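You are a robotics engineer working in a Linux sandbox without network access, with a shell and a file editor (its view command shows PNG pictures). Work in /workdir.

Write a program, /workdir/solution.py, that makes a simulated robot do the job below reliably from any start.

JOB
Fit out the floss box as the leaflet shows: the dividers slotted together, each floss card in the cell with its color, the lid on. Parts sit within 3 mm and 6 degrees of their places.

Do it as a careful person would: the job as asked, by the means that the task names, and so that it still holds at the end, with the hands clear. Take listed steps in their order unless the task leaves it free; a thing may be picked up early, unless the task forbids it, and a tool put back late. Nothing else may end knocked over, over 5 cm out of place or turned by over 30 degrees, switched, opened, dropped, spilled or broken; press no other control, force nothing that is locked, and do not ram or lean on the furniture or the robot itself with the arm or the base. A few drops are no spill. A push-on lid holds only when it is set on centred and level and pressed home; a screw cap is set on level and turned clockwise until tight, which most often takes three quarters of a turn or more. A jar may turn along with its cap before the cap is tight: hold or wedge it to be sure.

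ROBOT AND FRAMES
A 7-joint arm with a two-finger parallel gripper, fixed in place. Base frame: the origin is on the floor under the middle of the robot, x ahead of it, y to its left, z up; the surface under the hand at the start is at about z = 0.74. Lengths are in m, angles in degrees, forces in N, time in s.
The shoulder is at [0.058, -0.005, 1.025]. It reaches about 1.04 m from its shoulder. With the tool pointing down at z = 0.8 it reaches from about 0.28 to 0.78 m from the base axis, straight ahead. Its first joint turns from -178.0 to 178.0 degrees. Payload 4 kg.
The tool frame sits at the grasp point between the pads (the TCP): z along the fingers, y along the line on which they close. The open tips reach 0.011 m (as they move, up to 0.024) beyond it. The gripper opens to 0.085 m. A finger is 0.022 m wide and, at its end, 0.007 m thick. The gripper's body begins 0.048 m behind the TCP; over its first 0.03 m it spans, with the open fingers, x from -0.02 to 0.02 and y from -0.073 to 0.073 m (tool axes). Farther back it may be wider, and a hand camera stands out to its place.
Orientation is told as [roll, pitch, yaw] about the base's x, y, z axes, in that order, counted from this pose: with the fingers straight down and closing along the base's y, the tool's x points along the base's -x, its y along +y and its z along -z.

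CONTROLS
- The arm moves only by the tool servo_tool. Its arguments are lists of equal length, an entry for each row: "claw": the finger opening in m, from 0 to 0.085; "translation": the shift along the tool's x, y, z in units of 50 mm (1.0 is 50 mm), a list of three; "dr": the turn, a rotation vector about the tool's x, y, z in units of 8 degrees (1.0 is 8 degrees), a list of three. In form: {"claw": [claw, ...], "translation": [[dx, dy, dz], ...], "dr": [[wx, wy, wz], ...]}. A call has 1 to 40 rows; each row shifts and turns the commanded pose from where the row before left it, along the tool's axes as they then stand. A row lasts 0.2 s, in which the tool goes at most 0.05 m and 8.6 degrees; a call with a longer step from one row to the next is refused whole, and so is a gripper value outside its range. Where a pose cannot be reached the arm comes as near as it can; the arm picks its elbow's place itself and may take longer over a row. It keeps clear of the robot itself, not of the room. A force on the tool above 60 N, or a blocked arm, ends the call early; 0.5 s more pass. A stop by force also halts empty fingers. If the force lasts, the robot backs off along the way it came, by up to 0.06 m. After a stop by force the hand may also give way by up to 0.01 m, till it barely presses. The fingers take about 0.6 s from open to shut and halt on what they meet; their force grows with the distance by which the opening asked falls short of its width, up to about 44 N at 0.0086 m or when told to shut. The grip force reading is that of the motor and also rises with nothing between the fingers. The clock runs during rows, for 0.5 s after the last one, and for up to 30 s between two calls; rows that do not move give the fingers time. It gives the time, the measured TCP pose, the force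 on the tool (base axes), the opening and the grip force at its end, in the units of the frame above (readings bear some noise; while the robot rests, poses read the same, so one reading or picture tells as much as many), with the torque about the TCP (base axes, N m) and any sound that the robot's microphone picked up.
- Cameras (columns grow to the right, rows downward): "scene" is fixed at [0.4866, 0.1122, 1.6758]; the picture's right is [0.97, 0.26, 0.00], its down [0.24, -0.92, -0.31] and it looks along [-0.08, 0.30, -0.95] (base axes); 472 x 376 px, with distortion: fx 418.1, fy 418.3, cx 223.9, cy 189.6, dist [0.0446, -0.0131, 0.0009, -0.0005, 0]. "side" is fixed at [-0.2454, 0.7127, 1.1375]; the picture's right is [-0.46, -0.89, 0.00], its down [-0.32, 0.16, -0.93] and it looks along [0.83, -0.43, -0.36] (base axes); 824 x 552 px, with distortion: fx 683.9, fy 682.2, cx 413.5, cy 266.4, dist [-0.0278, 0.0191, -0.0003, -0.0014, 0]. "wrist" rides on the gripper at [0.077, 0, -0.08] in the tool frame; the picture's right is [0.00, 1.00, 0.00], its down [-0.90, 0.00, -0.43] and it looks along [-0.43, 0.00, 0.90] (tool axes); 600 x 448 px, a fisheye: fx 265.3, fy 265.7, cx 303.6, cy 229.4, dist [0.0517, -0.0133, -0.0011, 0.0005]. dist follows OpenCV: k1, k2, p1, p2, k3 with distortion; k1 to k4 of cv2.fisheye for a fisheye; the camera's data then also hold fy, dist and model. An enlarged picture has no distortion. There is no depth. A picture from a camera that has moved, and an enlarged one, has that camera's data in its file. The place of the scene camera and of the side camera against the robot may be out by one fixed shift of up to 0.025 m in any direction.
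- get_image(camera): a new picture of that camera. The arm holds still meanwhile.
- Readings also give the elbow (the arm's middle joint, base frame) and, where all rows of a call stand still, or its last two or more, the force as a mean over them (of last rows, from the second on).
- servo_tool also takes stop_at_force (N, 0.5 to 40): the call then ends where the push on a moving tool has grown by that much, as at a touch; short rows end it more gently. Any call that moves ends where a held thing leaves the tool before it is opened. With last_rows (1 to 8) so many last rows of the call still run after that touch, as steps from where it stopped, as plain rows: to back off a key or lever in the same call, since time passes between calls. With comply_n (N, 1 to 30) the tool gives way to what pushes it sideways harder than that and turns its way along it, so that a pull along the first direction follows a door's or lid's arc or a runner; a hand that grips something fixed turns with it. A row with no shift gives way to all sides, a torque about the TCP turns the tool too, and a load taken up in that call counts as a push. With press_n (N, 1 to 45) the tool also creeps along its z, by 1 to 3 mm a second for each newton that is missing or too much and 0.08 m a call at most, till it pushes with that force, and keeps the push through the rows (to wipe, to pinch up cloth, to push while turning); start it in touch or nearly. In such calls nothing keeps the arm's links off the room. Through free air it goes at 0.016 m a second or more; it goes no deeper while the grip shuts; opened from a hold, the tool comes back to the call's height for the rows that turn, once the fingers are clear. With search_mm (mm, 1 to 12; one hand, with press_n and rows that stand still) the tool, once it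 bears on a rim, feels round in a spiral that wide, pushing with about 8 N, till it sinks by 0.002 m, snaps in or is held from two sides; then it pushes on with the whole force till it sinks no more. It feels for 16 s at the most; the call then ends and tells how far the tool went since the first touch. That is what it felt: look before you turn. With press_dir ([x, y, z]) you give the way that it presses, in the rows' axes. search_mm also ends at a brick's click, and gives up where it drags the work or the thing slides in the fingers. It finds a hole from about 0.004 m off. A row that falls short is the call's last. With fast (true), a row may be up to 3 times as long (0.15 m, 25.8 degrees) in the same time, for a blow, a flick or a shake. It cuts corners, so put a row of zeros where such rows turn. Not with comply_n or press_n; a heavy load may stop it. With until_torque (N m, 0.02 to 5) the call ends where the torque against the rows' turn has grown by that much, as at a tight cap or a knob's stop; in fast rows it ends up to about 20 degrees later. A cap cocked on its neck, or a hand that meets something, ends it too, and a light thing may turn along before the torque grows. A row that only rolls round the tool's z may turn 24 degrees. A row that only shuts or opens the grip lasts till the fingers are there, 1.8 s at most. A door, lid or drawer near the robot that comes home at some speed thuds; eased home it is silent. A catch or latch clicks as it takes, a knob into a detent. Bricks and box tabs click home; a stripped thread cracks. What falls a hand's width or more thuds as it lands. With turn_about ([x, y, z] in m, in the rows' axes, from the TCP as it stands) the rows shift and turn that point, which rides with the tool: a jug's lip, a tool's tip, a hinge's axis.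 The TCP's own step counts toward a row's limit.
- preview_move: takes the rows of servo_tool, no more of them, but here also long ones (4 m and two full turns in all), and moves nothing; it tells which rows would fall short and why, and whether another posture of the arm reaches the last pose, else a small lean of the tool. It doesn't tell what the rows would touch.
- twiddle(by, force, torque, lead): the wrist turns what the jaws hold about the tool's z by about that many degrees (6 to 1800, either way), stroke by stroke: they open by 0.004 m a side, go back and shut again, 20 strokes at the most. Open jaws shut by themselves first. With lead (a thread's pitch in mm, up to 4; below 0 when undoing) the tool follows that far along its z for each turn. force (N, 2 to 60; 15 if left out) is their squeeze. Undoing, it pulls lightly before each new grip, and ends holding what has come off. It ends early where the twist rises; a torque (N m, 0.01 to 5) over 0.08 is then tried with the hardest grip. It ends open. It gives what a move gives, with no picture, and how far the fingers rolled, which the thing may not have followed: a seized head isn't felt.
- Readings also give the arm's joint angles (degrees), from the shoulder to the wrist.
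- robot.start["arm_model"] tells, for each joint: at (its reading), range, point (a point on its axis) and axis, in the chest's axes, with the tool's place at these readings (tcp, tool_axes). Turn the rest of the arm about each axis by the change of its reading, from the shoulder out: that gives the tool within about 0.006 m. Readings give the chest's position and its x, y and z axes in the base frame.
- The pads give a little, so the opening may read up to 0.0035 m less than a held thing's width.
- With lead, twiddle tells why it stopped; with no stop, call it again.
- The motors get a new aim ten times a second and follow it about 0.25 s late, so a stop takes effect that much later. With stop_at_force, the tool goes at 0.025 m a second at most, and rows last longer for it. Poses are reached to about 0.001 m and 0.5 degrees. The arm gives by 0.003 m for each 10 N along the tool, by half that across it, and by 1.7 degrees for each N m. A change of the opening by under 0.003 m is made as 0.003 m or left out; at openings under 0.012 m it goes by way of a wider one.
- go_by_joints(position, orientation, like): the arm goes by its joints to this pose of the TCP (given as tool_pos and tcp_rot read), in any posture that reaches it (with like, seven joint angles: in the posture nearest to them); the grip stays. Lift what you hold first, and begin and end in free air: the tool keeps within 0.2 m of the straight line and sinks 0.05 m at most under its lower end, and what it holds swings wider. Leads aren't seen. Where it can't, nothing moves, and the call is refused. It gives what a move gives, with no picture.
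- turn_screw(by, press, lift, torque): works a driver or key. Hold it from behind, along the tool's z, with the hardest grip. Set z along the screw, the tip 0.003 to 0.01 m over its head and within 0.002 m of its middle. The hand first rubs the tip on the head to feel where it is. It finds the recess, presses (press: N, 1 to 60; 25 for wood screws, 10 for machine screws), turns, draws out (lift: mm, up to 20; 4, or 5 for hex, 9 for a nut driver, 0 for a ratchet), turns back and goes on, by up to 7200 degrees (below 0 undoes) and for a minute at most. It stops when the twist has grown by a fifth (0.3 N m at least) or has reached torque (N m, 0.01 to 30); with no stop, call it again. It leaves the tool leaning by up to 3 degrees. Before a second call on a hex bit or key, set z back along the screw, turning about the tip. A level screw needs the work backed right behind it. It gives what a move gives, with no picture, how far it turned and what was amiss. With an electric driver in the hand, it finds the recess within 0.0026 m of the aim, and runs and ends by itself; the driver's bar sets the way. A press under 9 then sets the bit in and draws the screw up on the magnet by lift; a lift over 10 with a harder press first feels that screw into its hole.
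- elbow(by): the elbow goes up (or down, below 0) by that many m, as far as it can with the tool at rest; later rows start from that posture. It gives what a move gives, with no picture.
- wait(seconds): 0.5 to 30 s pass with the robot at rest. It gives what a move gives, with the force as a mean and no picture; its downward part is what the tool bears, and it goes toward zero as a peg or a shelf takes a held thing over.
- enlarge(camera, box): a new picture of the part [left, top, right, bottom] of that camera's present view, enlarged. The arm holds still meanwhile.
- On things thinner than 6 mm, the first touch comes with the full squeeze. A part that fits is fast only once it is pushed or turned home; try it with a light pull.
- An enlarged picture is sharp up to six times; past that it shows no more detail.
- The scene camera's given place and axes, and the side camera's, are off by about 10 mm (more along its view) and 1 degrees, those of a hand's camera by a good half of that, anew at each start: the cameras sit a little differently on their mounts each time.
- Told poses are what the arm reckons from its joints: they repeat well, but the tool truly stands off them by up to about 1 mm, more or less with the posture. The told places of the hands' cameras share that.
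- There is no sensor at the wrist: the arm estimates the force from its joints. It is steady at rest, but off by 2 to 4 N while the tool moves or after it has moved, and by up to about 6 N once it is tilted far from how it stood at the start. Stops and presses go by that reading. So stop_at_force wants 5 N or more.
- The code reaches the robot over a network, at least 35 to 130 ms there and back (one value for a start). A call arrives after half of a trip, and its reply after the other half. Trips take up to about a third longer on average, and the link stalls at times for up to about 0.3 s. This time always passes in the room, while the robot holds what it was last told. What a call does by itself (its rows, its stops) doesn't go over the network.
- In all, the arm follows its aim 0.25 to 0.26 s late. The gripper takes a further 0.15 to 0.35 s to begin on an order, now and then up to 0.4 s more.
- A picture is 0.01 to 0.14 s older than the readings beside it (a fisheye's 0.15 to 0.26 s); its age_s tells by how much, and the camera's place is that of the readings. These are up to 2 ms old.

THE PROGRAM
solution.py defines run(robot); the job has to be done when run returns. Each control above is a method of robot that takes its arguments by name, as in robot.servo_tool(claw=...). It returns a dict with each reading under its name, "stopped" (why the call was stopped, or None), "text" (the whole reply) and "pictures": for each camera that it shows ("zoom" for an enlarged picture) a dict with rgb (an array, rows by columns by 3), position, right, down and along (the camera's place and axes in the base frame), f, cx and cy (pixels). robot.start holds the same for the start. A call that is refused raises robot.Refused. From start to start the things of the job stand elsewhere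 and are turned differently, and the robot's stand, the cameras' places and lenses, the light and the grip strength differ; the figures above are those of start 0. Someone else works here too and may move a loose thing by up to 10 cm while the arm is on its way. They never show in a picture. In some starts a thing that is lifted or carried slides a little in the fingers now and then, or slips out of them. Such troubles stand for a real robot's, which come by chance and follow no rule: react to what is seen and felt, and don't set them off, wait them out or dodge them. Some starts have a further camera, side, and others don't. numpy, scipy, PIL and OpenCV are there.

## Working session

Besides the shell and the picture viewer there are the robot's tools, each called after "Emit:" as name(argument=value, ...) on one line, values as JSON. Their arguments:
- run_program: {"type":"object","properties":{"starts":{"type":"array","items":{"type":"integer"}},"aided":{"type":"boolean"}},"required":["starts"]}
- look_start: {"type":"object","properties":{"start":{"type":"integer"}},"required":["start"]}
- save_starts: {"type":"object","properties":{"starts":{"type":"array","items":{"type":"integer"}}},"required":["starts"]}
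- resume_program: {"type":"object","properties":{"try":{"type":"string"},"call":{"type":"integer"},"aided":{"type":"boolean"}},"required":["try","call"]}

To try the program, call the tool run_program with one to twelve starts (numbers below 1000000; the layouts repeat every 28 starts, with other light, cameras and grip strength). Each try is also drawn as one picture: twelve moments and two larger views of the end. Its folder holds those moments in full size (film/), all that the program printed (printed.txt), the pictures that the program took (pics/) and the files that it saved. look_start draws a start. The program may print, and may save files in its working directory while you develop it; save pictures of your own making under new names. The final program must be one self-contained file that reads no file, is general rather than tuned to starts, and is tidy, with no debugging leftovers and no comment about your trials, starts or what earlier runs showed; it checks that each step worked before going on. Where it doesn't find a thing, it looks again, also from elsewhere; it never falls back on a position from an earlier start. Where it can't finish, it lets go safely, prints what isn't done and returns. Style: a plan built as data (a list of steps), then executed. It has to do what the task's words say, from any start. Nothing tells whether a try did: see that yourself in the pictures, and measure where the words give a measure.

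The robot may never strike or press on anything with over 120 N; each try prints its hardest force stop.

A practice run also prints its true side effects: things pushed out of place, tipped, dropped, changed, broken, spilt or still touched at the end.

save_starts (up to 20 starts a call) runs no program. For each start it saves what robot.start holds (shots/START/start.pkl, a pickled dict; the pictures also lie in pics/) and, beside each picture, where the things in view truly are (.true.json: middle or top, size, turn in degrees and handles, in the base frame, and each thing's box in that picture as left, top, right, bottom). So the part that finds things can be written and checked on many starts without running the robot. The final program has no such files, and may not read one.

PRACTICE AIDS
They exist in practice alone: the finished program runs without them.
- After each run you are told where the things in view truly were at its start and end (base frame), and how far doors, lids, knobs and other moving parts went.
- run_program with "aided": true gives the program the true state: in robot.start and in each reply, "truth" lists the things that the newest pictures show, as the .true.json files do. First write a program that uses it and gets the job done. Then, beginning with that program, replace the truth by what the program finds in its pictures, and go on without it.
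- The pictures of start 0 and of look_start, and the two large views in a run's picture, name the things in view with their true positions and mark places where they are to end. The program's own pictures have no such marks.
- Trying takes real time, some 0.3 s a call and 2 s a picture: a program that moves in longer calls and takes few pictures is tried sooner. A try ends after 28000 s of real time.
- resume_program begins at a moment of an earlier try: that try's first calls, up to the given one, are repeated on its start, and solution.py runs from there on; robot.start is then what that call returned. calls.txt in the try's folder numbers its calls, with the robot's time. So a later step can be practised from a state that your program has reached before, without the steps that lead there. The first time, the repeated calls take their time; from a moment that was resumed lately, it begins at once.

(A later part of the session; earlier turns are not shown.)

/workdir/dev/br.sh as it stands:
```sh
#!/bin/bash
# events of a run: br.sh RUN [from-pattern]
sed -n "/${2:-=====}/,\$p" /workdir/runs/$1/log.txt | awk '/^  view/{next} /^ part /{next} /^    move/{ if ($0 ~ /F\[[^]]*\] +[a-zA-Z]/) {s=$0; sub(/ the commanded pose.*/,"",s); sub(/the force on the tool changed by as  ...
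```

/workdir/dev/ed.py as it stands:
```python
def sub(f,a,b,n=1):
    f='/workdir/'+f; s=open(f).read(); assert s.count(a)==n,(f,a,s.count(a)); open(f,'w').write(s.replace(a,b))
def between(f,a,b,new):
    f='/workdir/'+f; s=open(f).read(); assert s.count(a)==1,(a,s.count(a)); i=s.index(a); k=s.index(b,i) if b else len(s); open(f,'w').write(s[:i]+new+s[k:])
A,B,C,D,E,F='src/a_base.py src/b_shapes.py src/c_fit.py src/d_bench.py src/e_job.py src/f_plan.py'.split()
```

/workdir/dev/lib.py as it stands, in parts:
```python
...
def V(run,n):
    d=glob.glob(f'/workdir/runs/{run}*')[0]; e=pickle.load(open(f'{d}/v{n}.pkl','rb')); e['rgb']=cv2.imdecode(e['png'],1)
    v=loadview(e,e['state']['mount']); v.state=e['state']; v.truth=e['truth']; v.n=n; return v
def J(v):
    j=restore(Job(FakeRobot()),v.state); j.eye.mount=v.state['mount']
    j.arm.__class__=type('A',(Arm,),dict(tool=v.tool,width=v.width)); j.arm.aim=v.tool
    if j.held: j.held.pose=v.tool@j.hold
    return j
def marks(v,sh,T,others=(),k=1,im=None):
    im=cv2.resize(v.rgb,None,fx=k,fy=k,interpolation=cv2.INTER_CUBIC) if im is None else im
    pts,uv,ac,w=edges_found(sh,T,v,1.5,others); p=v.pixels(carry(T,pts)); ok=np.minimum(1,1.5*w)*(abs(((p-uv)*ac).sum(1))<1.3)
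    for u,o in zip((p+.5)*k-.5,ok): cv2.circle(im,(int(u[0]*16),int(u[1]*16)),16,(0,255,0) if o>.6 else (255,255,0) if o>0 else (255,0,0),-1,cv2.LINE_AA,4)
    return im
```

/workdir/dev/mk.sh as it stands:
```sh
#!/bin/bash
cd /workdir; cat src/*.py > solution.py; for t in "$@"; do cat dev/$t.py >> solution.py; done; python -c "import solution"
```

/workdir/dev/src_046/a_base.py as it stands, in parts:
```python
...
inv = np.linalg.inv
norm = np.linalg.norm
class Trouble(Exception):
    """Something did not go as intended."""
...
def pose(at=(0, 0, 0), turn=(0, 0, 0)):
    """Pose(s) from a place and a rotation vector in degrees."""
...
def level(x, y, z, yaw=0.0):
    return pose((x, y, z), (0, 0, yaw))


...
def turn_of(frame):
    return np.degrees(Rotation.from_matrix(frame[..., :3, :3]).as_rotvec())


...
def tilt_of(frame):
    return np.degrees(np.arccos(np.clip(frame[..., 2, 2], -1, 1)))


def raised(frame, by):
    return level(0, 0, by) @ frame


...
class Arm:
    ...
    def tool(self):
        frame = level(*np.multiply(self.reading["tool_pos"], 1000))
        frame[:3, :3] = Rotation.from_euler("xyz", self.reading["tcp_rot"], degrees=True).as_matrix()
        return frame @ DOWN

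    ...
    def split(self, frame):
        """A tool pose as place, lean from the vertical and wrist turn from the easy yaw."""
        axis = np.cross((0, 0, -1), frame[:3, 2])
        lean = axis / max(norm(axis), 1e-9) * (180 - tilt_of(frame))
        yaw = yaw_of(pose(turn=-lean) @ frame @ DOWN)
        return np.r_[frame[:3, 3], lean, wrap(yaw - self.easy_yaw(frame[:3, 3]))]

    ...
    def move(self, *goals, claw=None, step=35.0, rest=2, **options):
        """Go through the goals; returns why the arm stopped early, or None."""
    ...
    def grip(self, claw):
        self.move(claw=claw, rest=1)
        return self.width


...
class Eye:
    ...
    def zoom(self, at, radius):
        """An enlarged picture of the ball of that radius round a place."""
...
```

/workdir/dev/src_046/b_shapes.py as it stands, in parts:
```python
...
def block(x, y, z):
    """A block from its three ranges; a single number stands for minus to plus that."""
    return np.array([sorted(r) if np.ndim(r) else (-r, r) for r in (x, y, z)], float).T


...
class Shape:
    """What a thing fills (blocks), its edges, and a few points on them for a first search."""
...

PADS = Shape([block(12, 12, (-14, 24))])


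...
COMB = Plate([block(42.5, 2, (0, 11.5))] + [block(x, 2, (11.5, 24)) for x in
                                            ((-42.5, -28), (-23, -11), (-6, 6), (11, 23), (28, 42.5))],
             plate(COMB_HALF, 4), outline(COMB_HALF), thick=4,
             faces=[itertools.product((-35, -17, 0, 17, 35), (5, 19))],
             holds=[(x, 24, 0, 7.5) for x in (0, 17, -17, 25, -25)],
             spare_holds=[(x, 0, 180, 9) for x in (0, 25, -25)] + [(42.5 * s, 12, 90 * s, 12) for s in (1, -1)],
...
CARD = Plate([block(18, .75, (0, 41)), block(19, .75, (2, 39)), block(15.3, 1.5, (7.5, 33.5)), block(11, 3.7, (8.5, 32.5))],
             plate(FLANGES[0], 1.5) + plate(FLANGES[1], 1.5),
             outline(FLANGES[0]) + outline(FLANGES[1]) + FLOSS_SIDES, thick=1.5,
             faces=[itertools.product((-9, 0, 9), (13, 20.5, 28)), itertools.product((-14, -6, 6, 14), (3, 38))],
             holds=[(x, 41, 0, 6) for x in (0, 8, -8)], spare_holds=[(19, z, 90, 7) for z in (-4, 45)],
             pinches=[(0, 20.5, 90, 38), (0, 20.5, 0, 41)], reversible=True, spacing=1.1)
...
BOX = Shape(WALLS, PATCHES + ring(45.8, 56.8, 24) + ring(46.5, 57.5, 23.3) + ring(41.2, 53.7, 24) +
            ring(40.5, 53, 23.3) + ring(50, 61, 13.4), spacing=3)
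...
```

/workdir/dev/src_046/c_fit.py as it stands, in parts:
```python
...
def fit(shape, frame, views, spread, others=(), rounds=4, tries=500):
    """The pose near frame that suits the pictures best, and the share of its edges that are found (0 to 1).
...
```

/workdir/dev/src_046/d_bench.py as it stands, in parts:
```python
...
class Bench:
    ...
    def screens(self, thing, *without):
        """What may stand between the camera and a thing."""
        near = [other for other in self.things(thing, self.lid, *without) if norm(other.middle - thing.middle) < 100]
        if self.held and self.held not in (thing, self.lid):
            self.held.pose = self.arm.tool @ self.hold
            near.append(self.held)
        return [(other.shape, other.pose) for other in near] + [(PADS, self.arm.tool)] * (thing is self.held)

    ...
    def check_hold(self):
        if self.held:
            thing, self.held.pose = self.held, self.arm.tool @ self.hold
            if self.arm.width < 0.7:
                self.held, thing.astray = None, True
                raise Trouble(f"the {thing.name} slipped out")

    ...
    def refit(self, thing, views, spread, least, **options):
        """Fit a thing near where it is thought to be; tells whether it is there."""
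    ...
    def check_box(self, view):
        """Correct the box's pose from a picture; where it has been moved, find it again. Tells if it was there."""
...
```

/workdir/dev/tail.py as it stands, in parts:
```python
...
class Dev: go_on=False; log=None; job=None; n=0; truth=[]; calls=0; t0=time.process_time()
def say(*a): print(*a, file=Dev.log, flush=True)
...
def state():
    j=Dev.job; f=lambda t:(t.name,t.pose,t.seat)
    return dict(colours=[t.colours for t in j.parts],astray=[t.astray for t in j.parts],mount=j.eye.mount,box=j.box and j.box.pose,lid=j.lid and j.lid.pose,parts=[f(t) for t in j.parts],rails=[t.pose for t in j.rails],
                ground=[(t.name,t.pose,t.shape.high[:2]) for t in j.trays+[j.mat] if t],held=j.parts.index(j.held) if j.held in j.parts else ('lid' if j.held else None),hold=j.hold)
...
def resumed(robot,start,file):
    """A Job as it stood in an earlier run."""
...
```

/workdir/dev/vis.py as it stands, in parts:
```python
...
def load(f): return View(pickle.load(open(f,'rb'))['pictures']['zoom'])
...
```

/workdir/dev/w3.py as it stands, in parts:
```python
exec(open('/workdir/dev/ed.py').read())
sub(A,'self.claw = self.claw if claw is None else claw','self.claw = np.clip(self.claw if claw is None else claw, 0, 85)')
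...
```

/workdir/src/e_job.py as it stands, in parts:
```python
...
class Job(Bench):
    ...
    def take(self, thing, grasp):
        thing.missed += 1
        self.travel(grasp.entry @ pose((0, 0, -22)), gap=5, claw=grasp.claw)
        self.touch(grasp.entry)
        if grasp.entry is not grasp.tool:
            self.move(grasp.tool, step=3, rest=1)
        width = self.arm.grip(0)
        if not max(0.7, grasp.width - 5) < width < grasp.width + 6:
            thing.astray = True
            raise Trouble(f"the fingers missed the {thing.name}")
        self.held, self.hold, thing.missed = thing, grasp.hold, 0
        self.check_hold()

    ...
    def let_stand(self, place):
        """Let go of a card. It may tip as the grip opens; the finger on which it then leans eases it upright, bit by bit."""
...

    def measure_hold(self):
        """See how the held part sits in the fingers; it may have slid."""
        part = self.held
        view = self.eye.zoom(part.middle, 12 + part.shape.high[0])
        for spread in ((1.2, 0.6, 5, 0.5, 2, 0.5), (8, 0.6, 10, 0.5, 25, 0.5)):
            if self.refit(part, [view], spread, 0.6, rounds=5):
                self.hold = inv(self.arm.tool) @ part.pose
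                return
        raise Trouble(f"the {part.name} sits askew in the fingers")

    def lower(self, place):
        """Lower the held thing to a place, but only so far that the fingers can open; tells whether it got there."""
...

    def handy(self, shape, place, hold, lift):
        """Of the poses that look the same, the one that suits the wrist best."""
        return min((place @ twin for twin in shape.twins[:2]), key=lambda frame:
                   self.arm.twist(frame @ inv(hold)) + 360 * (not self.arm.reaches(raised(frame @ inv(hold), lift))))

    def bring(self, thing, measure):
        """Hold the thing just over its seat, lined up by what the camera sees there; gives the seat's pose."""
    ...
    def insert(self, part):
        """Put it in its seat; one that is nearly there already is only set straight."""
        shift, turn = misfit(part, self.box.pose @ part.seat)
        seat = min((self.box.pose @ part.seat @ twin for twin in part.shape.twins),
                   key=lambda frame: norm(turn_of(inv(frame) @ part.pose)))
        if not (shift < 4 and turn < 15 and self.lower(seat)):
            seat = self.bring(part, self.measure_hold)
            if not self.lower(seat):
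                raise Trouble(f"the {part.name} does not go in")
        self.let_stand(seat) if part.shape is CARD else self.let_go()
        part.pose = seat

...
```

```bash
cd /workdir; grep -E '^res|TROUBLE|Error' runs/049_start19/log.txt; for s in 11 14 20; do echo == $s; dev/br.sh 047_start$s | grep -vE "^===|^ (felt|box|lid)|tipped" | cut -c1-150 | head -70; done | grep -vE "^ search|take .*cost" | head -90
```

```text
res (0, 0) 0 was 1  pitch +0.0 d[-0.2  0.1  0.1] true 1 q0.79
res (0, 0) 0.8 was 1  pitch +0.1 d[-0.1  0.   0. ] true 1 q0.82
res (0.8, 0) 0 was 1  pitch +0.0 d[-0.2  0.1  0.2] true 1 q0.83
res (0.8, 0) 0.8 was 1  pitch +0.2 d[-0.2  0.   0.1] true 1 q0.88
res (-0.8, 0) 0 was 1  pitch +0.1 d[ 0.  -0.1 -0.2] true 1 q0.89
res (-0.8, 0) 0.8 was 1  pitch +0.1 d[-0.2  0.1  0.1] true 1 q0.93
res (0, 0.8) 0 was 1  pitch +0.2 d[-0.2  0.1  0.1] true 1 q0.92
res (0, 0.8) 0.8 was 1  pitch +0.2 d[-0.1 -0.1 -0.1] true 1 q0.91
res (0, -0.8) 0 was 0  pitch +0.0 d[-0.1  0.   0.1] true 0 q0.83
res (0, -0.8) 0.8 was 0  pitch -0.0 d[-0.1 -0.  -0. ] true 0 q0.74
res (1.4, 0) 0 was 0  pitch -0.2 d[-0.1 -0.  -0.3] true 1 q0.87
res (1.4, 0) 0.8 was 1  pitch +0.0 d[-0.1 -0.   0.1] true 0 q0.85
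res (-1.4, 0) 0 was 0  pitch -0.0 d[-0.  -0.  -0.1] true 0 q0.88
res (-1.4, 0) 0.8 was 0  pitch +0.0 d[-0.2  0.   0.2] true 0 q0.87
res (0, 1.4) 0 was 0 STOP pitch -0.4 d[ 0.2 -0.  -0.3] true 1 q0.90
res    seated False True
res (0, 1.4) 0.8 was 0 STOP pitch -0.2 d[-0.2 -0.1 -0.1] true 1 q0.88
res (0, -1.4) 0 was 1  pitch -0.2 d[-0.2  0.2  0.3] true 1 q0.81
res (0, -1.4) 0.8 was 0 STOP pitch -0.3 d[ 0.  -0.   0.1] true 0 q0.80
== 11
 UNWIND [125.2, -43.4, 80.7, 90.8, 43.0, 95.8, 137.4]
 move c16 t38.0 [606.6 409.4 772.5] [ 0.1 -0.2  0.  -0. ] e[-0.   0.8  8.2] w0.0 j[-13  43  12  70  -5] F[0.4, 2.0, 1.6] stopped in row 13: touch
 move c162 t254.3 [648.7 422.1 852.7] [ 0.2 -0.4  0.  30. ] e[-2.3 -0.5 -1.7] w1.6 j[-11   2  11  99  30] F[0.9, 1.0, 0.4] it fell short 
 move c163 t257.6 [648.9 421.5 853.4] [ 0.1 -0.4  0.  30. ] e[-2.1 -1.1 -1. ] w1.6 j[-4  2  4 99 30] F[0.6, 0.4, 1.1] it fell short 
TROUBLE the arm stopped: it fell short
 put_down teal card call 163
 move c164 t258.7 [648.9 421.5 853.3] [ 0.1 -0.4  0.  30. ] e[258.2   0.9  24.6] w1.6 j[-4  2  4 99 30] F[0.6, 0.3, 1.0] it fell short 
 move c166 t270.4 [390.8 420.9 827.6] [-0.2  0.1  0.   0. ] e[ 0.1  0.3 -1.1] w0.0 j[-3 85  2 52 -2] F[0.6, 1.4, 1.7] stopped in row 14: the held thin
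TROUBLE the teal card slipped out
 shelves teal card call 179
  TILT c204 servo_tool tea +1.7/179
  refit box v[76] q0.53 False [606.8 408.1 748.8] y-24.7 t0.0 d[-0.3  0.4 -0. ][ 0.  -0.  -0.1] ERR[ 0.9 -0.4  0.3] ty-25.0 tt0
  TILT c268 servo_tool ora -0.6/4
  TILT c289 servo_tool ora +2.9/7
  TILT c296 servo_tool ora +0.7/1
  TILT c299 servo_tool ora +0.7/4
  TILT c309 servo_tool ora +2.9/9
  TILT c315 servo_tool ora +1.6/7
  TILT c316 servo_tool ora -0.2/1
  TILT c406 servo_tool pin -0.7/3
  TILT c418 servo_tool pin +2.5/9
 make_room pink card call 421
 put_down purple card call 426
 move c428 t682.2 [390.9 420.3 812.2] [0.2 0.1 0.  0.3] e[-0.  -0.3  5. ] w1.6 j[-7 86  6 50 -4] F[-0.4, -0.5, 10.8] it fell short 
 move c431 t686.6 [390.6 421.1 806.9] [0.3 0.  0.  0.1] e[-0.3  0.8 -5.3] w6.1 j[-7 86  6 49 -4] F[-0.5, 2.2, 1.7] it fell short 
  TILT c446 servo_tool pin +0.3/1
  TILT c468 servo_tool gry -1.6/5
  TILT c472 servo_tool gry -0.2/0
  TILT c491 servo_tool bla +1.1/3
  TILT c507 servo_tool bla +0.2/1
  refit box v[170] q0.54 False [606.9 408.1 748.8] y-24.5 t0.0 d[0.1 0.  0. ][ 0. -0.  0.] ERR[0.8 0.1 0.3] ty-25.0 tt0
  refit purple card v[177, 178] q0.32 False [396.4 425.8 750.4] y-127.5 t1.9 d[-7.4  1.1  0. ][1.9 0.  0.5] ERR[-17.1  13.6  16.9] ty-172.0 tt90
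 shelves purple card call 544
  TILT c569 servo_tool pur +0.2/180
  refit box v[191] q0.49 False [606.3 408.2 748.8] y-24.7 t0.0 d[-0.3  0.5 -0. ][ 0.   0.  -0.1] ERR[ 0.3 -0.4  0.3] ty-25.0 tt0
  refit box v[204] q0.47 False [606.  408.  748.8] y-24.3 t0.0 d[-0.1 -0.2  0. ][ 0.  -0.   0.3] ERR[0.1 0.1 0.3] ty-25.0 tt0
  lid hold [-8.1  0.  63.6] [-17.5  -2.3 164. ] q0.58
 move c639 t999.9 [602.7 411.5 826.8] [ -7.8  -9.7  -0.  -76.9] e[ 0.7  0.3 12.1] w19.2 j[ -2  47  15  71 -87] F[-0.5, 1.5, 1.6] stopped in row 13: to
END cpu 130
== 14
 move c13 t30.0 [575.6 378.4 772.4] [-0.  -0.1 -0.   0.1] e[-0.7  0.1  8.3] w0.0 j[ 16  60 -16  62  10] F[-1.5, -0.6, 2.4] stopped in row 13: touch
  TILT c181 servo_tool tea +1.9/7
  TILT c182 enlarge gre +1.3/3
  TILT c183 servo_tool gre +2.0/5
  TILT c191 servo_tool gre -0.2/1
  TILT c249 servo_tool red -1.4/3
  TILT c261 servo_tool red -0.0/0
  TILT c282 servo_tool tea -0.3/0
  lid hold [-8.1  0.2 61.4] [-9.4 -9.5 89.5] q0.72
 move c439 t597.4 [572.  374.  824.9] [ 8.4 -8.2  0.   8.2] e[ 0.3  0.2 12.4] w20.0 j[ 10  77 -14  45  19] F[-3.0, 0.0, 1.1] stopped in row 15: touch
 put_down lid call 451
  lid hold [ 0.7  0.8 65.2] [-0.2 -0.1 74.9] q0.67
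 move c503 t682.2 [574.4 376.7 826.2] [ 0.1 -0.   0.  -6.8] e[ 0.9 -0.1 10.3] w19.2 j[ 25  58 -23  69   6] F[-2.1, -1.8, 2.1] stopped in row 16: touch
END cpu 68
== 20
 move c13 t30.0 [448.4 380.5 772.6] [ 0.3 -0.   0.  -0.1] e[ 0.  -0.1  7.9] w0.0 j[ 7 85 -7 46  6] F[-1.6, -0.4, 1.6] stopped in row 12: touch
 UNWIND [76.1, 43.2, 50.5, 76.3, -3.1, 64.5, -15.4]
  TILT c101 servo_tool d1 +0.0/2
  TILT c119 servo_tool d1 +0.0/0
  TILT c184 servo_tool gre -1.6/3
  TILT c188 servo_tool gre +2.8/7
  TILT c195 servo_tool gre -0.3/1
  TILT c217 servo_tool yel +0.1/2
  TILT c236 servo_tool ora -0.8/3 yel -2.6/7
  TILT c240 servo_tool d1 +0.0/2 ora -3.0/8
  TILT c249 servo_tool ora -0.8/0
  TILT c283 servo_tool yel -1.3/2
  TILT c286 servo_tool yel -0.8/5
  TILT c300 servo_tool yel +1.4/0
  TILT c352 servo_tool pur -0.6/2
  TILT c371 servo_tool pur +0.3/0 pin +1.2/4
  TILT c397 servo_tool pin +0.3/2
  TILT c398 servo_tool pin +1.2/0
  TILT c436 servo_tool bla -1.5/3
  TILT c438 servo_tool bla -2.3/5
  TILT c446 servo_tool bla +0.8/1
  TILT c447 servo_tool bla +0.8/3
  TILT c453 servo_tool bla -1.4/5
  TILT c455 servo_tool bla +0.8/1
  lid hold [-7.7 -0.3 63.8] [ -7.9 -10.1  75. ] q0.77
 move c507 t751.6 [450.4 374.2 827.3] [11.8  2.4  0.  57.3] e[ 0.2 -0.1 12.3] w19.1 j[-20  91   5  42  59] F[-0.8, -0.6, 1.8] stopped in row 11: touch
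  TILT c508 servo_tool d1 +0.0/0
END cpu 80
```

```bash
cd /workdir; ls runs/047_start19 | grep -v '^v[0-9]' | head; cat > dev/x9.py <<'E'
def run(robot):
    j=resumed(robot,19,'047_start19/v22.pkl'); a=j.arm
    st=pickle.load(open('/workdir/runs/047_start19/v21.pkl','rb'))['state']
    c=j.parts[st['held']]; j.held=c; j.hold=st['hold']; a.claw=0
    seat=j.handy(COMB,j.box.pose@c.seat,j.hold,0)
    j.hold=st['hold']@pose(COMB.middle+(.1,.2,-.4),(.1,-.3,0))@pose(-COMB.middle)
    def tt():
        return [(t['centre'],t['tilt']) for t in Dev.truth if t['name'] in('comb strip','floss box') and norm(np.multiply(t['centre'],1000)-j.box.middle)<50 and (t['name']!='comb strip' or t['centre'][0]<.425)]
    H=inv(j.hold)
    for h in (20,17,14,11,8):
        stop=a.move(raised(seat,h)@H,step=3.3,stop_at_force=7,rest=1)
        j.eye.zoom(j.box.middle,60); say('res',h,stop,a.tool[:3,3],a.reading['wrist_force'],tt())
E
dev/mk.sh tail x9
```

```text
calls.txt
film
film.png
log.txt
pics
printed.txt
s0.pkl
s28.pkl
s46.pkl
solution.py
```

Emit:
resume_program(try="047_start19", call=57, aided=true)

```text
start 19: the program ran to its end; ended at 114 s after 10 calls; force stops 0; side effects: floss comb1 is still touched; picture: runs/050_start19/film.png
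truly, at the start (base frame, m): floss box middle [0.424, 0.409, 0.758], turned -50.0 degrees; comb strip middle [0.584, 0.18, 0.762], turned 45.0 degrees; comb strip middle [0.613, 0.15, 0.762], turned 45.0 degrees; tab divider middle [0.464, 0.3, 0.769], turned -45.0 degrees; tab divider middle [0.493, 0.27, 0.769], turned -45.0 degrees; tab divider middle [0.523, 0.241, 0.769], turned -45.0 degrees; tab divider middle [0.553, 0.211, 0.769], turned -45.0 degrees; floss card middle [0.302, 0.639, 0.77], turned -45.0 degrees; floss card middle [0.202, 0.604, 0.77], turned -45.0 degrees; floss card middle [0.367, 0.574, 0.77], turned -45.0 degrees; floss card middle [0.237, 0.704, 0.77], turned -45.0 degrees; floss card middle [0.267, 0.539, 0.77], turned -45.0 degrees; floss card middle [0.234, 0.572, 0.77], turned -45.0 degrees; floss card middle [0.334, 0.606, 0.77], turned -45.0 degrees; floss card middle [0.299, 0.507, 0.77], turned -45.0 degrees; floss card middle [0.269, 0.671, 0.77], turned -45.0 degrees
truly, at the end (base frame, m): floss box middle [0.426, 0.407, 0.758], turned -49.0 degrees; comb strip middle [0.433, 0.414, 0.76], turned 131.0 degrees; comb strip middle [0.418, 0.401, 0.77], turned 131.0 degrees; tab divider middle [0.463, 0.3, 0.769], turned -45.0 degrees; tab divider middle [0.493, 0.27, 0.769], turned -45.0 degrees; tab divider middle [0.523, 0.241, 0.769], turned -45.0 degrees; tab divider middle [0.553, 0.211, 0.769], turned -45.0 degrees; floss card middle [0.302, 0.639, 0.77], turned -45.0 degrees; floss card middle [0.202, 0.604, 0.77], turned -45.0 degrees; floss card middle [0.367, 0.574, 0.77], turned -45.0 degrees; floss card middle [0.237, 0.704, 0.77], turned -45.0 degrees; floss card middle [0.267, 0.539, 0.77], turned -45.0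 degrees; floss card middle [0.234, 0.572, 0.77], turned -45.0 degrees; floss card middle [0.334, 0.606, 0.77], turned -45.0 degrees; floss card middle [0.299, 0.507, 0.77], turned -45.0 degrees; floss card middle [0.269, 0.671, 0.77], turned -45.0 degrees
```

```bash
cd /workdir; grep -E '^res|TROUBLE|Error' runs/050_start19/log.txt | cut -c1-200; tail -3 runs/050_start19/printed.txt
```

```text
res 20 None [418.2 402.3 811.3] [-1.2, -1.8, 2.7] [([0.425, 0.409, 0.758], 0), ([0.418, 0.402, 0.782], 3)]
res 17 None [417.7 402.7 808.7] [-2.2, -1.9, 4.1] [([0.425, 0.409, 0.758], 0), ([0.418, 0.402, 0.779], 5)]
res 14 None [418.  401.4 802.4] [-1.3, -0.6, 0.8] [([0.426, 0.407, 0.758], 0), ([0.418, 0.401, 0.773], 5)]
res 11 None [418.4 401.3 800.6] [-0.9, 0.0, 0.7] [([0.426, 0.407, 0.758], 0), ([0.418, 0.401, 0.771], 5)]
res 8 None [418.3 401.6 799.5] [0.2, -1.3, 3.3] [([0.426, 0.407, 0.758], 0), ([0.418, 0.401, 0.77], 5)]
```

```bash
cd /workdir; cat > dev/w7.py <<'E'
exec(open('/workdir/dev/lib.py').read())
v21=V('047_start19',21); h0=v21.state['hold']; M=pose(COMB.middle)
def test(v,spread,n=1):
    j=J(v); c=j.held; c.pose=v.tool@h0
    for k in range(n):
        f,q=fit(COMB,c.pose,[v],spread,j.screens(c),rounds=5); c.pose=f
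    d=inv(v.tool@h0@M)@f@M
    return f'{d[:3,3]} p{turn_of(d)[1]:+.1f} q{q:.2f}'
for nm,v in [('21',v21)]+[(f'50:{n}',V('050_start19',n)) for n in (1,2,3)]+[(f'49:{n}',V('049_start19',n)) for n in (2,3,6,12,24,36)]:
    print(nm,'|',test(v,(1.2,.6,5,.5,2,.5)),'|',test(v,(1.2,.6,5,.5,2,.5),4),'|',test(v,(4,.6,4,.5,6,.5)),'|',test(v,(4,.6,.5,.5,6,.5)))
E
python dev/w7.py
```

```text
21 | [-0.    0.19 -0.4 ] p-0.3 q0.71 | [ 0.01  0.4  -0.35] p-0.4 q0.75 | [-0.03  0.21 -0.26] p-0.5 q0.72 | [-0.1   0.2  -0.02] p-0.6 q0.69
50:1 | [-0.21  0.17 -1.49] p-0.2 q0.89 | [-0.54  0.17 -0.76] p-0.5 q0.97 | [-0.67  0.19 -0.  ] p-1.1 q0.95 | [-0.7   0.19 -0.  ] p-1.1 q0.95
50:2 | [-0.09  0.14 -3.06] p-0.4 q0.84 | [ 0.15  0.06 -3.41] p-0.6 q0.89 | [ 0.07  0.2  -0.51] p-3.9 q0.91 | [-0.06  0.21 -0.01] p-4.2 q0.91
50:3 | [-0.23  0.14 -2.77] p-0.4 q0.82 | [-0.23  0.03 -2.61] p-0.7 q0.87 | [-0.19  0.19  0.04] p-3.9 q0.83 | [-0.23  0.19 -0.  ] p-3.7 q0.86
49:2 | [-0.03  0.21 -0.37] p-0.2 q0.71 | [-0.03  0.4  -0.29] p-0.4 q0.72 | [-0.03  0.21 -0.28] p-0.4 q0.71 | [-0.12  0.23 -0.01] p-0.5 q0.73
49:3 | [-0.21  0.25 -0.41] p-0.1 q0.82 | [-0.55  0.37 -0.07] p+0.3 q0.81 | [-0.73  0.28 -0.06] p+0.7 q0.81 | [-0.75  0.27 -0.01] p+0.7 q0.81
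49:6 | [-0.24  0.18 -0.38] p-0.1 q0.77 | [-0.54  0.35  0.03] p+0.1 q0.81 | [-0.81  0.22  0.12] p+0.6 q0.78 | [-0.71  0.2   0.  ] p+0.5 q0.78
49:12 | [-0.29  0.23 -0.36] p-0.1 q0.90 | [-0.82  0.41  0.36] p+0.3 q0.88 | [-1.09  0.28  0.19] p+1.0 q0.85 | [-0.98  0.26  0.  ] p+1.0 q0.85
49:24 | [-0.31  0.21 -0.59] p-0.1 q0.94 | [-0.78  0.34  0.05] p+0.3 q0.96 | [-1.04  0.25  0.03] p+0.8 q0.94 | [-1.02  0.24 -0.  ] p+0.8 q0.94
49:36 | [-0.17  0.1  -1.03] p-0.1 q0.84 | [-0.36  0.18 -0.78] p-0.1 q0.83 | [-0.57  0.12 -0.39] p-0.2 q0.86 | [-0.71  0.13 -0.01] p-0.4 q0.87
```

```bash
cd /workdir; python - <<'E'
exec(open('dev/ed.py').read())
sub(E,'''    def handy(self, shape''','''    def ease_in(self, seat):
        """Work a strip into the mouths of its grooves in shrinking loops, so that neither end stays on the rim."""
        loops = [seat @ level(1.8 * size * np.cos(k), 0.7 * size * np.sin(k), BOX.high[2] + 2 - k / 5)
                 for k in range(31) for size in [min(1, 3 - k / 10)]]
        self.move(loops[0] @ inv(self.hold), step=4, rest=0)
        self.arm.move(*loops @ inv(self.hold), stop_at_force=9, rest=1)

    def handy(self, shape''')
E
cat > dev/x9.py <<'E'
def run(robot):
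    j=resumed(robot,19,'047_start19/v22.pkl'); a=j.arm
    st=pickle.load(open('/workdir/runs/047_start19/v21.pkl','rb'))['state']
    c=j.parts[st['held']]; j.held=c; j.hold=st['hold']; a.claw=0
    j.hold=st['hold']@pose(COMB.middle+(.1,.2,-.4),(.1,-.3,0))@pose(-COMB.middle)
    def tt():
        return [(t['centre'],t['tilt']) for t in Dev.truth if t['name'] in('comb strip','floss box') and norm(np.multiply(t['centre'],1000)-c.middle)<(12 if t['name']=='comb strip' else 60)]
    try:
        for k,off in enumerate([(0,0),(1,0),(-1,0),(0,1),(2,0),(-2,0),(0,-1),(1.5,1),(-1.5,-1),(3,0),(-3,0),(0,1.6),(0,-1.6)]):
            seat=j.bring(c,lambda:0) if k else j.handy(COMB,j.box.pose@c.seat,j.hold,0)
            b=j.box.pose; j.ease_in(seat@level(*off,0)); stop=a.reading['stopped']; j.check_hold()
            j.check_box(j.eye.zoom(j.box.middle,85)); say('res',off,stop and stop[:20],a.reading['wrist_force'],'box moved',(inv(seat)@j.box.pose@inv(b)@seat)[:2,3],tt())
    except Exception: say(traceback.format_exc())
E
dev/mk.sh tail x9
```

```text
(no output)
```

Emit:
resume_program(try="047_start19", call=57, aided=true)

```text
start 19: the program ran to its end; ended at 249 s after 76 calls; force stops 0; side effects: floss comb1 is still touched; picture: runs/051_start19/film.png
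truly, at the start (base frame, m): floss box middle [0.424, 0.409, 0.758], turned -50.0 degrees; comb strip middle [0.584, 0.18, 0.762], turned 45.0 degrees; comb strip middle [0.613, 0.15, 0.762], turned 45.0 degrees; tab divider middle [0.464, 0.3, 0.769], turned -45.0 degrees; tab divider middle [0.493, 0.27, 0.769], turned -45.0 degrees; tab divider middle [0.523, 0.241, 0.769], turned -45.0 degrees; tab divider middle [0.553, 0.211, 0.769], turned -45.0 degrees; floss card middle [0.302, 0.639, 0.77], turned -45.0 degrees; floss card middle [0.202, 0.604, 0.77], turned -45.0 degrees; floss card middle [0.367, 0.574, 0.77], turned -45.0 degrees; floss card middle [0.237, 0.704, 0.77], turned -45.0 degrees; floss card middle [0.267, 0.539, 0.77], turned -45.0 degrees; floss card middle [0.234, 0.572, 0.77], turned -45.0 degrees; floss card middle [0.334, 0.606, 0.77], turned -45.0 degrees; floss card middle [0.299, 0.507, 0.77], turned -45.0 degrees; floss card middle [0.269, 0.671, 0.77], turned -45.0 degrees
truly, at the end (base frame, m): floss box middle [0.412, 0.413, 0.758], turned -46.0 degrees; comb strip middle [0.419, 0.42, 0.76], turned 134.0 degrees; comb strip middle [0.406, 0.404, 0.781], turned 136.0 degrees; tab divider middle [0.463, 0.3, 0.769], turned -45.0 degrees; tab divider middle [0.493, 0.27, 0.769], turned -45.0 degrees; tab divider middle [0.523, 0.241, 0.769], turned -45.0 degrees; tab divider middle [0.553, 0.211, 0.769], turned -45.0 degrees; floss card middle [0.302, 0.639, 0.77], turned -45.0 degrees; floss card middle [0.202, 0.604, 0.77], turned -45.0 degrees; floss card middle [0.367, 0.574, 0.77], turned -45.0 degrees; floss card middle [0.237, 0.704, 0.77], turned -45.0 degrees; floss card middle [0.267, 0.539, 0.77], turned -45.0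 degrees; floss card middle [0.234, 0.572, 0.77], turned -45.0 degrees; floss card middle [0.334, 0.606, 0.77], turned -45.0 degrees; floss card middle [0.299, 0.507, 0.77], turned -45.0 degrees; floss card middle [0.269, 0.671, 0.77], turned -45.0 degrees
```

```bash
cd /workdir; grep -E '^res|TROUBLE|Error' runs/051_start19/log.txt | cut -c1-200
```

```text
res (0, 0) None [0.1, -0.6, 0.4] box moved [ 0.3 -0.1] [([0.425, 0.408, 0.758], 0), ([0.418, 0.402, 0.78], 1)]
res (1, 0) None [0.0, -2.6, -2.4] box moved [ 0.6 -0.3] [([0.425, 0.408, 0.758], 0), ([0.418, 0.401, 0.78], 1)]
res (-1, 0) None [0.3, -1.0, -0.6] box moved [-1.1 -0.7] [([0.424, 0.408, 0.758], 0), ([0.416, 0.402, 0.78], 1)]
res (0, 1) None [0.7, -0.6, -0.4] box moved [-0.3  0.8] [([0.424, 0.408, 0.758], 0), ([0.417, 0.402, 0.781], 1)]
res (2, 0) None [0.2, -1.2, -1.0] box moved [ 1.9 -0.5] [([0.425, 0.406, 0.758], 0), ([0.418, 0.399, 0.779], 1)]
res (-2, 0) None [0.7, -1.4, -0.8] box moved [-1.8 -0.2] [([0.423, 0.407, 0.758], 0), ([0.416, 0.401, 0.78], 1)]
res (0, -1) None [1.1, -1.6, 5.1] box moved [-0.2  0.3] [([0.423, 0.408, 0.758], 0), ([0.416, 0.399, 0.783], 1)]
res (1.5, 1) None [-1.3, -0.4, 1.6] box moved [-0.  -0.2] [([0.422, 0.408, 0.758], 0), ([0.417, 0.4, 0.782], 4)]
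res (-1.5, -1) None [0.4, -1.9, 2.0] box moved [-3.5 -1.9] [([0.419, 0.409, 0.758], 0), ([0.414, 0.4, 0.781], 5)]
res (3, 0) None [0.9, -1.7, -0.1] box moved [-0.  -0.1] [([0.419, 0.409, 0.758], 0), ([0.415, 0.4, 0.781], 5)]
res (-3, 0) None [-0.1, -1.0, 0.5] box moved [-3.6 -0.7] [([0.416, 0.411, 0.758], 0), ([0.41, 0.404, 0.781], 5)]
res (0, 1.6) None [-1.8, -1.6, 0.6] box moved [-2.  -0.4] [([0.414, 0.412, 0.758], 0), ([0.41, 0.404, 0.781], 5)]
res (0, -1.6) None [0.1, -0.2, 0.7] box moved [-2.3 -0.5] [([0.412, 0.413, 0.758], 0), ([0.406, 0.404, 0.781], 5)]
```

```bash
cd /workdir; cat > dev/w7.py <<'E'
exec(open('/workdir/dev/lib.py').read())
v21=V('047_start19',21); h0=v21.state['hold']; M=pose(COMB.middle)
SLIT=Shape([block(12,(s*1.1,s*12),(-14,24)) for s in (1,-1)])
ims=[]
def test(v,spread,pads,show=False):
    j=J(v); c=j.held; c.pose=v.tool@h0; o=j.screens(c)[:-1]+[(pads,v.tool)]
    f,q=fit(COMB,c.pose,[v],spread,o,rounds=5)
    d=inv(v.tool@h0@M)@f@M
    if show: ims.append(marks(v,COMB,f,o,2)[:,400:800])
    return f'{d[:3,3]} p{turn_of(d)[1]:+.1f} q{q:.2f}'
for nm,v in [('21',v21)]+[(f'50:{n}',V('050_start19',n)) for n in (1,2,3)]+[(f'49:{n}',V('049_start19',n)) for n in (2,3,6,12,24,36)]:
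    t=min((x for x in v.truth if x['name']=='comb strip'),key=lambda x:norm(np.multiply(x['centre'],1000)-(v.tool@h0@M)[:3,3]))['tilt']
    print(nm,t,'|',test(v,(1.2,.6,5,.5,2,.5),SLIT),'|',test(v,(4,.6,5,.5,8,.5),SLIT,True))
cv2.imwrite('dev/a.png',np.hstack([ims[k] for k in (0,1,2,7)])[:,:,::-1])
E
python dev/w7.py
```

```text
21 1 | [ 0.04  0.38 -0.67] p-0.1 q0.73 | [ 0.06  0.38 -0.69] p-0.1 q0.73
50:1 3 | [-0.4   0.33 -0.38] p-0.9 q0.91 | [-0.08  0.32 -0.09] p-2.5 q0.92
50:2 5 | [-0.13  0.21 -2.69] p-0.6 q0.81 | [ 0.37  0.35 -0.01] p-5.5 q0.89
50:3 5 | [-0.24  0.25 -2.72] p-0.5 q0.75 | [0.18 0.38 0.27] p-5.3 q0.83
49:2 0 | [ 0.03  0.38 -0.65] p-0.0 q0.74 | [ 0.03  0.38 -0.66] p-0.1 q0.74
49:3 1 | [-0.21  0.39 -0.41] p-0.2 q0.81 | [-0.54  0.41 -0.02] p+0.2 q0.79
49:6 1 | [-0.25  0.34 -0.37] p-0.1 q0.83 | [-0.66  0.35  0.1 ] p+0.3 q0.82
49:12 1 | [-0.31  0.36 -0.4 ] p-0.1 q0.89 | [-0.86  0.38  0.21] p+0.4 q0.89
49:24 1 | [-0.31  0.34 -0.42] p-0.3 q0.95 | [-0.7   0.34  0.02] p+0.1 q0.94
49:36 0 | [-0.27  0.32 -0.34] p-0.7 q0.86 | [-0.45  0.33 -0.01] p-1.1 q0.87
```

View /workdir/dev/a.png

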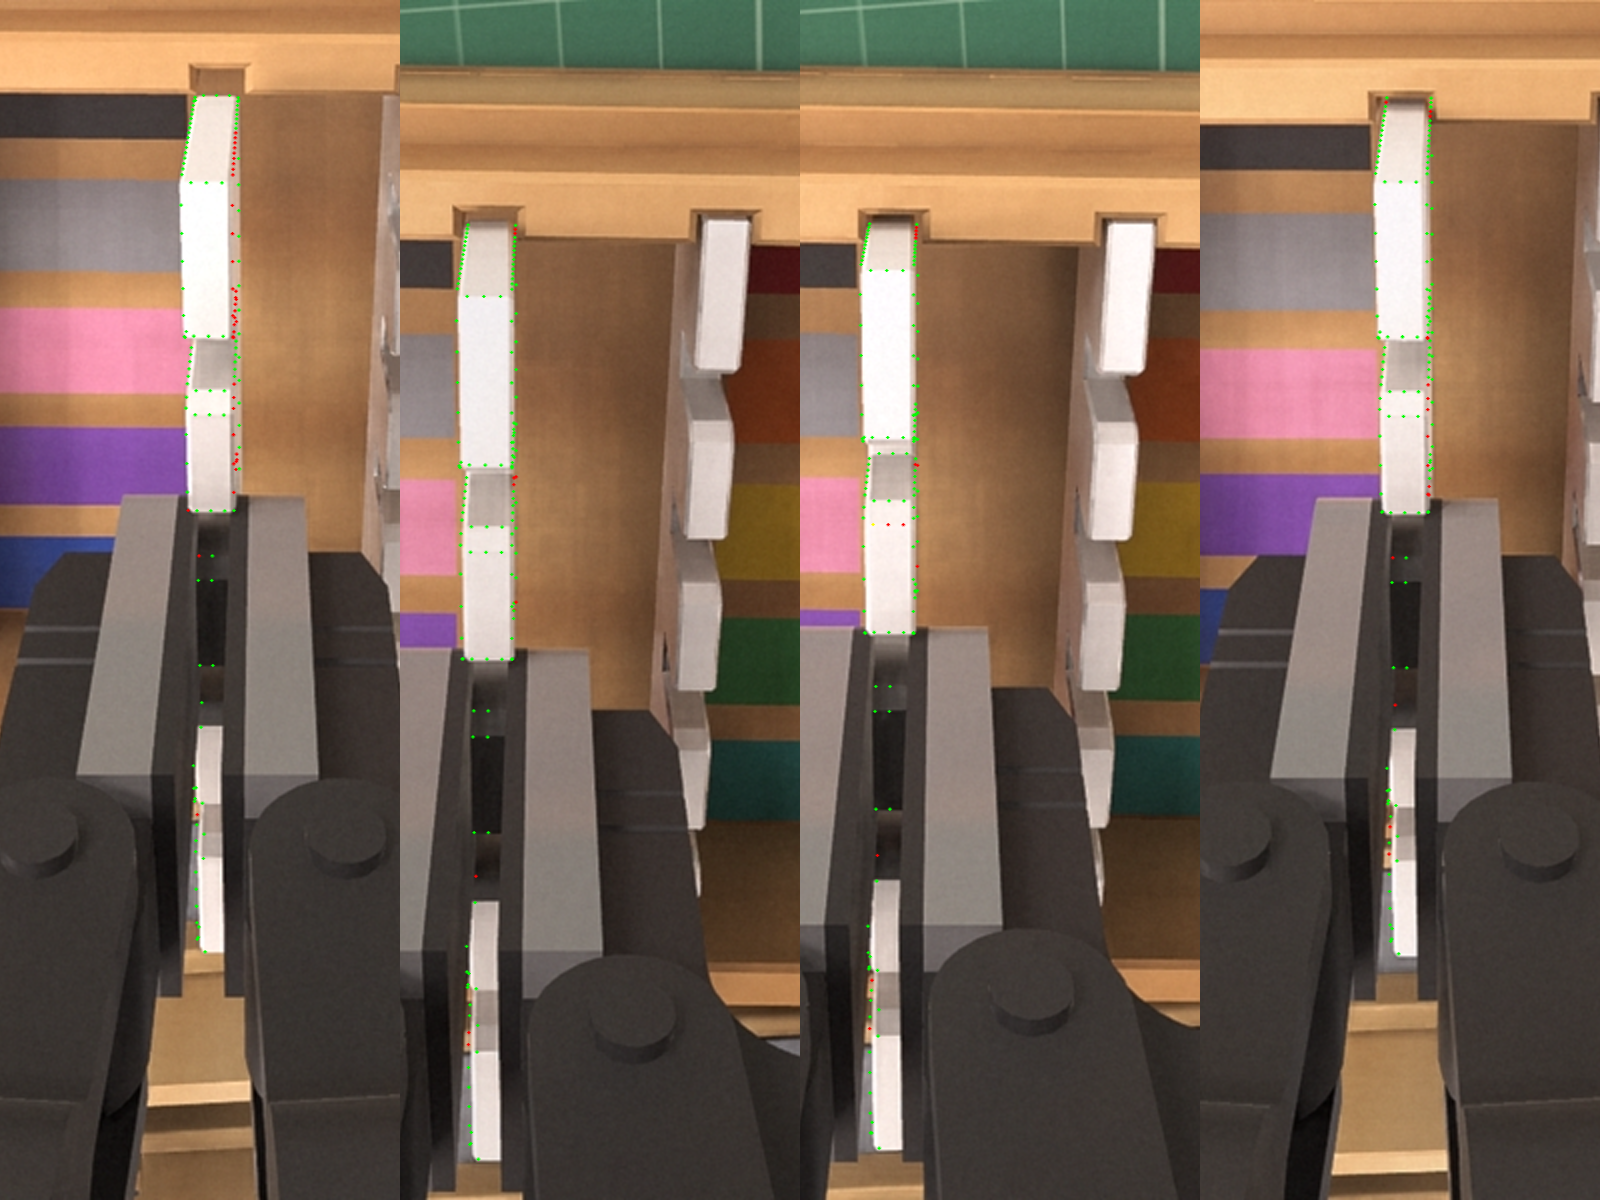

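```bash
cd /workdir; python - <<'E'
exec(open('dev/ed.py').read())
sub(B,'''PADS = Shape([block(12, 12, (-14, 24))])
''','''def pads_shape(claw):
    return Shape([block(12, (side * (claw / 2 - 0.5), side * 12), (-14, 24)) for side in (1, -1)])
''')
sub(D,'[(PADS, self.arm.tool)]','[(pads_shape(self.arm.width), self.arm.tool)]')
E
cat > dev/w7.py <<'E'
exec(open('/workdir/dev/lib.py').read())
import re
res={}
for d in sorted(glob.glob('/workdir/runs/04[457]_*')):
    run=d.split('/')[-1]
    for nm,n in re.findall(r'refit (comb strip|tab divider|\w+ card) v\[(\d+)\] ',open(d+'/log.txt').read()):
        v=V(run,int(n))
        if v.state['held'] in (None,'lid'): continue
        j=J(v); c=j.held; M=pose(c.shape.middle); h0=v.state['hold']
        if len(res.get(nm[-4:],[]))>45: continue
        t=min((x for x in v.truth if x['name'][-4:]==nm[-4:]),key=lambda x:norm(np.multiply(x['centre'],1000)-c.middle),default=None)
        if not t: continue
        row=[]
        for spread in ((1.2,.6,5,.5,2,.5),(3,.6,4,.5,6,.5)):
            f,q=fit(c.shape,v.tool@h0,[v],spread,j.screens(c),rounds=5); dd=inv(v.tool@h0@M)@f@M
            e=inv(f@M)[:3]@np.r_[np.multiply(t['centre'],1000),1]
            row+=[dd[0,3],dd[2,3],turn_of(dd)[1],q,e[0],e[2],min(tilt_of(f),180-tilt_of(f))]
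        row.append(min(t['tilt'],180-t['tilt'])); res.setdefault(nm[-4:],[]).append(row)
        if abs(row[9])>1.5 or row[-1]>1 or row[10]<.62: print(run,n,nm,np.array(row))
for k,r in res.items(): r=np.array(r); print(k,len(r),'\n mean',r.mean(0),'\n sd  ',r.std(0),'\n min ',r.min(0))
E
python dev/w7.py
```

```text
044_start12 17 comb strip [ 0.71 -0.3   2.65  0.93 -1.55  1.24  2.79  0.47 -0.06  3.43  0.96 -1.32  1.    3.57  5.  ]
044_start12 20 comb strip [-1.37 -3.91 -2.33  0.9  -3.92  4.42  2.11 -2.84 -2.35 -2.08  0.92 -2.53  2.79  1.85  0.  ]
044_start12 22 comb strip [-0.15  4.03 -0.03  0.74 -6.67 -0.31  0.15 -0.01  2.97  4.63  0.81 -6.84  0.2   4.55 18.  ]
044_start12 27 comb strip [  0.12   0.74   1.11   0.74 -14.45   0.46   1.17  -2.44  -0.84  -1.22   0.69 -11.82   2.57   1.18  17.  ]
044_start12 32 comb strip [ -0.19   3.89  -0.81   0.72 -19.26   6.25   0.87  -0.13   1.12   3.97   0.72 -19.97   7.38   3.92  17.  ]
044_start12 35 comb strip [ -0.27   1.46  -1.13   0.77 -24.09  -1.24   1.07  -1.04   1.74  -4.64   0.8  -23.39  -0.11   4.58   1.  ]
044_start12 37 comb strip [ -0.09   5.12  -0.36   0.72 -25.01   4.88   0.38  -0.31   2.14  -0.22   0.67 -24.79   7.79   0.3   20.  ]
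044_start12 40 comb strip [ -0.07   1.12  -0.96   0.84 -34.16  -0.69   0.96   1.04   0.09  -2.33   0.84 -35.23   1.2    2.32   0.  ]
044_start12 42 comb strip [ -0.17   2.35  -0.03   0.76 -35.28   9.52   0.06  -0.33   2.59  -0.01   0.76 -35.12   9.26   0.05  19.  ]
044_start12 103 orange card [-0.15 -0.63 -0.27  0.89  0.1  -0.81  0.21 -0.27  0.48 -1.56  0.95  0.17 -1.92  1.5   0.  ]
044_start16 15 comb strip [-0.21 -0.03  0.14  0.81 -0.36 -0.11  0.24 -0.3   0.08  0.24  0.82 -0.28 -0.21  0.33  2.  ]
044_start21 156 yellow card [ 0.1   0.61 -0.17  0.89  0.52 -0.44  0.1   0.75  1.75  5.79  0.89  0.04 -1.58  6.04  0.  ]
044_start21 179 blue card [  0.14   0.99  -0.09   0.93 -64.82 -49.52   0.1    0.73   0.89   2.02   0.89 -63.54 -51.8    2.21   0.  ]
044_start21 187 pink card [ 0.08  0.95  0.03  0.84  0.97 -0.79  0.07  1.4   2.1   4.24  0.91 -0.21 -1.95  4.27  0.  ]
047_start11 62 teal card [-0.03  0.23  0.42  0.78 -0.02  1.53  0.43  0.2   0.06  1.6   0.82 -0.28  1.7   1.6   1.  ]
047_start11 129 pink card [ 0.11  0.5  -0.19  0.79 -0.18 -0.74  0.04  0.8   1.56  5.97  0.81 -0.67 -1.87  6.21  0.  ]
047_start11 149 grey card [-0.1  -0.66  0.07  0.77 -0.46  0.53  0.15  0.13  0.11  3.69  0.82 -0.67 -0.28  3.7   0.  ]
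047_start11 188 purple card [ 0.46  1.47  0.81  0.73 -0.13  0.49  0.8   0.83  0.23  2.01  0.77 -0.55  1.72  1.99  2.  ]
047_start20 43 tab divider [ 0.56 -0.15 -0.01  0.86 -0.19 -0.28  0.48  0.68 -0.29 -0.1   0.88 -0.31 -0.14  0.43  2.  ]
trip 28 
 mean [-0.04  0.43 -0.07  0.86 -7.08  0.8   0.52 -0.19  0.14 -0.05  0.85 -6.97  1.12  1.01  3.96] 
 sd   [ 0.35  1.78  0.81  0.09 10.96  2.46  0.63  0.79  1.18  1.74  0.09 10.96  2.6   1.4   6.72] 
 min  [ -1.37  -3.91  -2.33   0.71 -35.28  -1.45   0.05  -2.84  -2.35  -4.64   0.67 -35.23  -1.09   0.05   0.  ]
ider 25 
 mean [-0.05  0.06  0.07  0.91  0.13 -0.12  0.28 -0.03  0.05  0.01  0.91  0.11 -0.11  0.34  0.44] 
 sd   [0.32 0.43 0.22 0.06 0.46 0.37 0.1  0.4  0.45 0.35 0.06 0.43 0.34 0.25 0.57] 
 min  [-0.75 -0.79 -0.36  0.78 -0.96 -1.02  0.09 -0.82 -0.78 -1.26  0.8  -0.95 -0.87  0.05  0.  ]
card 46 
 mean [-0.02  0.07 -0.03  0.88 -1.42 -4.37  0.26 -0.01  0.3   0.44  0.88 -1.38 -4.66  0.84  0.13] 
 sd   [ 0.12  0.6   0.22  0.06 16.45 13.47  0.15  0.41  0.49  1.53  0.06 16.36 13.61  1.41  0.4 ] 
 min  [ -0.25  -1.52  -0.57   0.73 -65.02 -49.52   0.04  -0.76  -0.51  -1.56   0.77 -65.1  -51.8    0.05   0.  ]
```

```bash
cd /workdir; python - <<'E'
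exec(open('dev/ed.py').read())
between(E,'    def ease_in(self, seat):','    def handy','''    def ease_in(self, seat):
        """Work a strip into its grooves in small loops; tells whether neither end stayed on the rim and turned it."""
        loops = [seat @ level(1.8 * size * np.cos(k), 1.2 * size * np.sin(k), BOX.high[2] - 0.3 - k / 9) @ inv(self.hold)
                 for k, size in enumerate(np.sin(np.linspace(0, np.pi, 30)))]
        before = self.hold
        self.move(raised(loops[0], 2.5), step=4, rest=0)
        self.arm.move(*loops, step=2, stop_at_force=9, rest=1)
        self.measure_hold()
        return norm(turn_of(inv(before) @ self.hold)) < 2

    def unjam(self, seat):
        """Set a part level that does not go in: lifted while it is wedged, it would take the box along."""
        self.measure_hold()
        height = (self.held.middle - seat[:3, 3] - self.held.shape.middle)[2]
        self.arm.move(raised(seat, height + 2) @ inv(self.hold), step=2, stop_at_force=12, rest=1)

''')
between(E,'    def measure_hold(self):','            if self.refit(part, [view], spread','''    def measure_hold(self):
        """See how the held part sits in the fingers; it may have slid."""
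        self.check_hold()
        part = self.held
        view = self.eye.zoom(part.middle, 12 + part.shape.high[0])
        usual = (1.2, 0.6, 5, 0.5, 2, 0.5) if part.shape is CARD else (3, 0.6, 4, 0.5, 8, 0.5)
        for spread in (usual, (8, 0.6, 10, 0.5, 25, 0.5)):
''')
between(E,'''        if not (shift < 4 and turn < 15 and self.lower(seat)):''','''        self.let_stand(seat) if''','''        if not (part.shape is CARD and shift < 4 and turn < 15 and self.lower(seat)):
            for _ in range(3):
                if part.shape is not CARD and shift < 12:
                    self.unjam(seat)
                seat, shift = self.bring(part, self.measure_hold), 0
                if (part.shape is CARD or self.ease_in(seat)) and self.lower(seat):
                    break
            else:
                self.unjam(seat)
                raise Trouble(f"the {part.name} does not go in")
''')
sub(E,'''        width = self.arm.grip(0)
''','''        aside = (inv(self.arm.tool) @ grasp.tool)[0, 3]
        width = self.arm.grip(0)
''')
sub(E,'thing, grasp.hold, 0','thing, pose((aside, 0, 0)) @ grasp.hold, 0')
E
sed -n '/    def insert/,/part.pose = seat/p' src/e_job.py
```

```text
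    def insert(self, part):
        """Put it in its seat; one that is nearly there already is only set straight."""
        shift, turn = misfit(part, self.box.pose @ part.seat)
        seat = min((self.box.pose @ part.seat @ twin for twin in part.shape.twins),
                   key=lambda frame: norm(turn_of(inv(frame) @ part.pose)))
        if not (part.shape is CARD and shift < 4 and turn < 15 and self.lower(seat)):
            for _ in range(3):
                if part.shape is not CARD and shift < 12:
                    self.unjam(seat)
                seat, shift = self.bring(part, self.measure_hold), 0
                if (part.shape is CARD or self.ease_in(seat)) and self.lower(seat):
                    break
            else:
                self.unjam(seat)
                raise Trouble(f"the {part.name} does not go in")
        self.let_stand(seat) if part.shape is CARD else self.let_go()
        part.pose = seat
```

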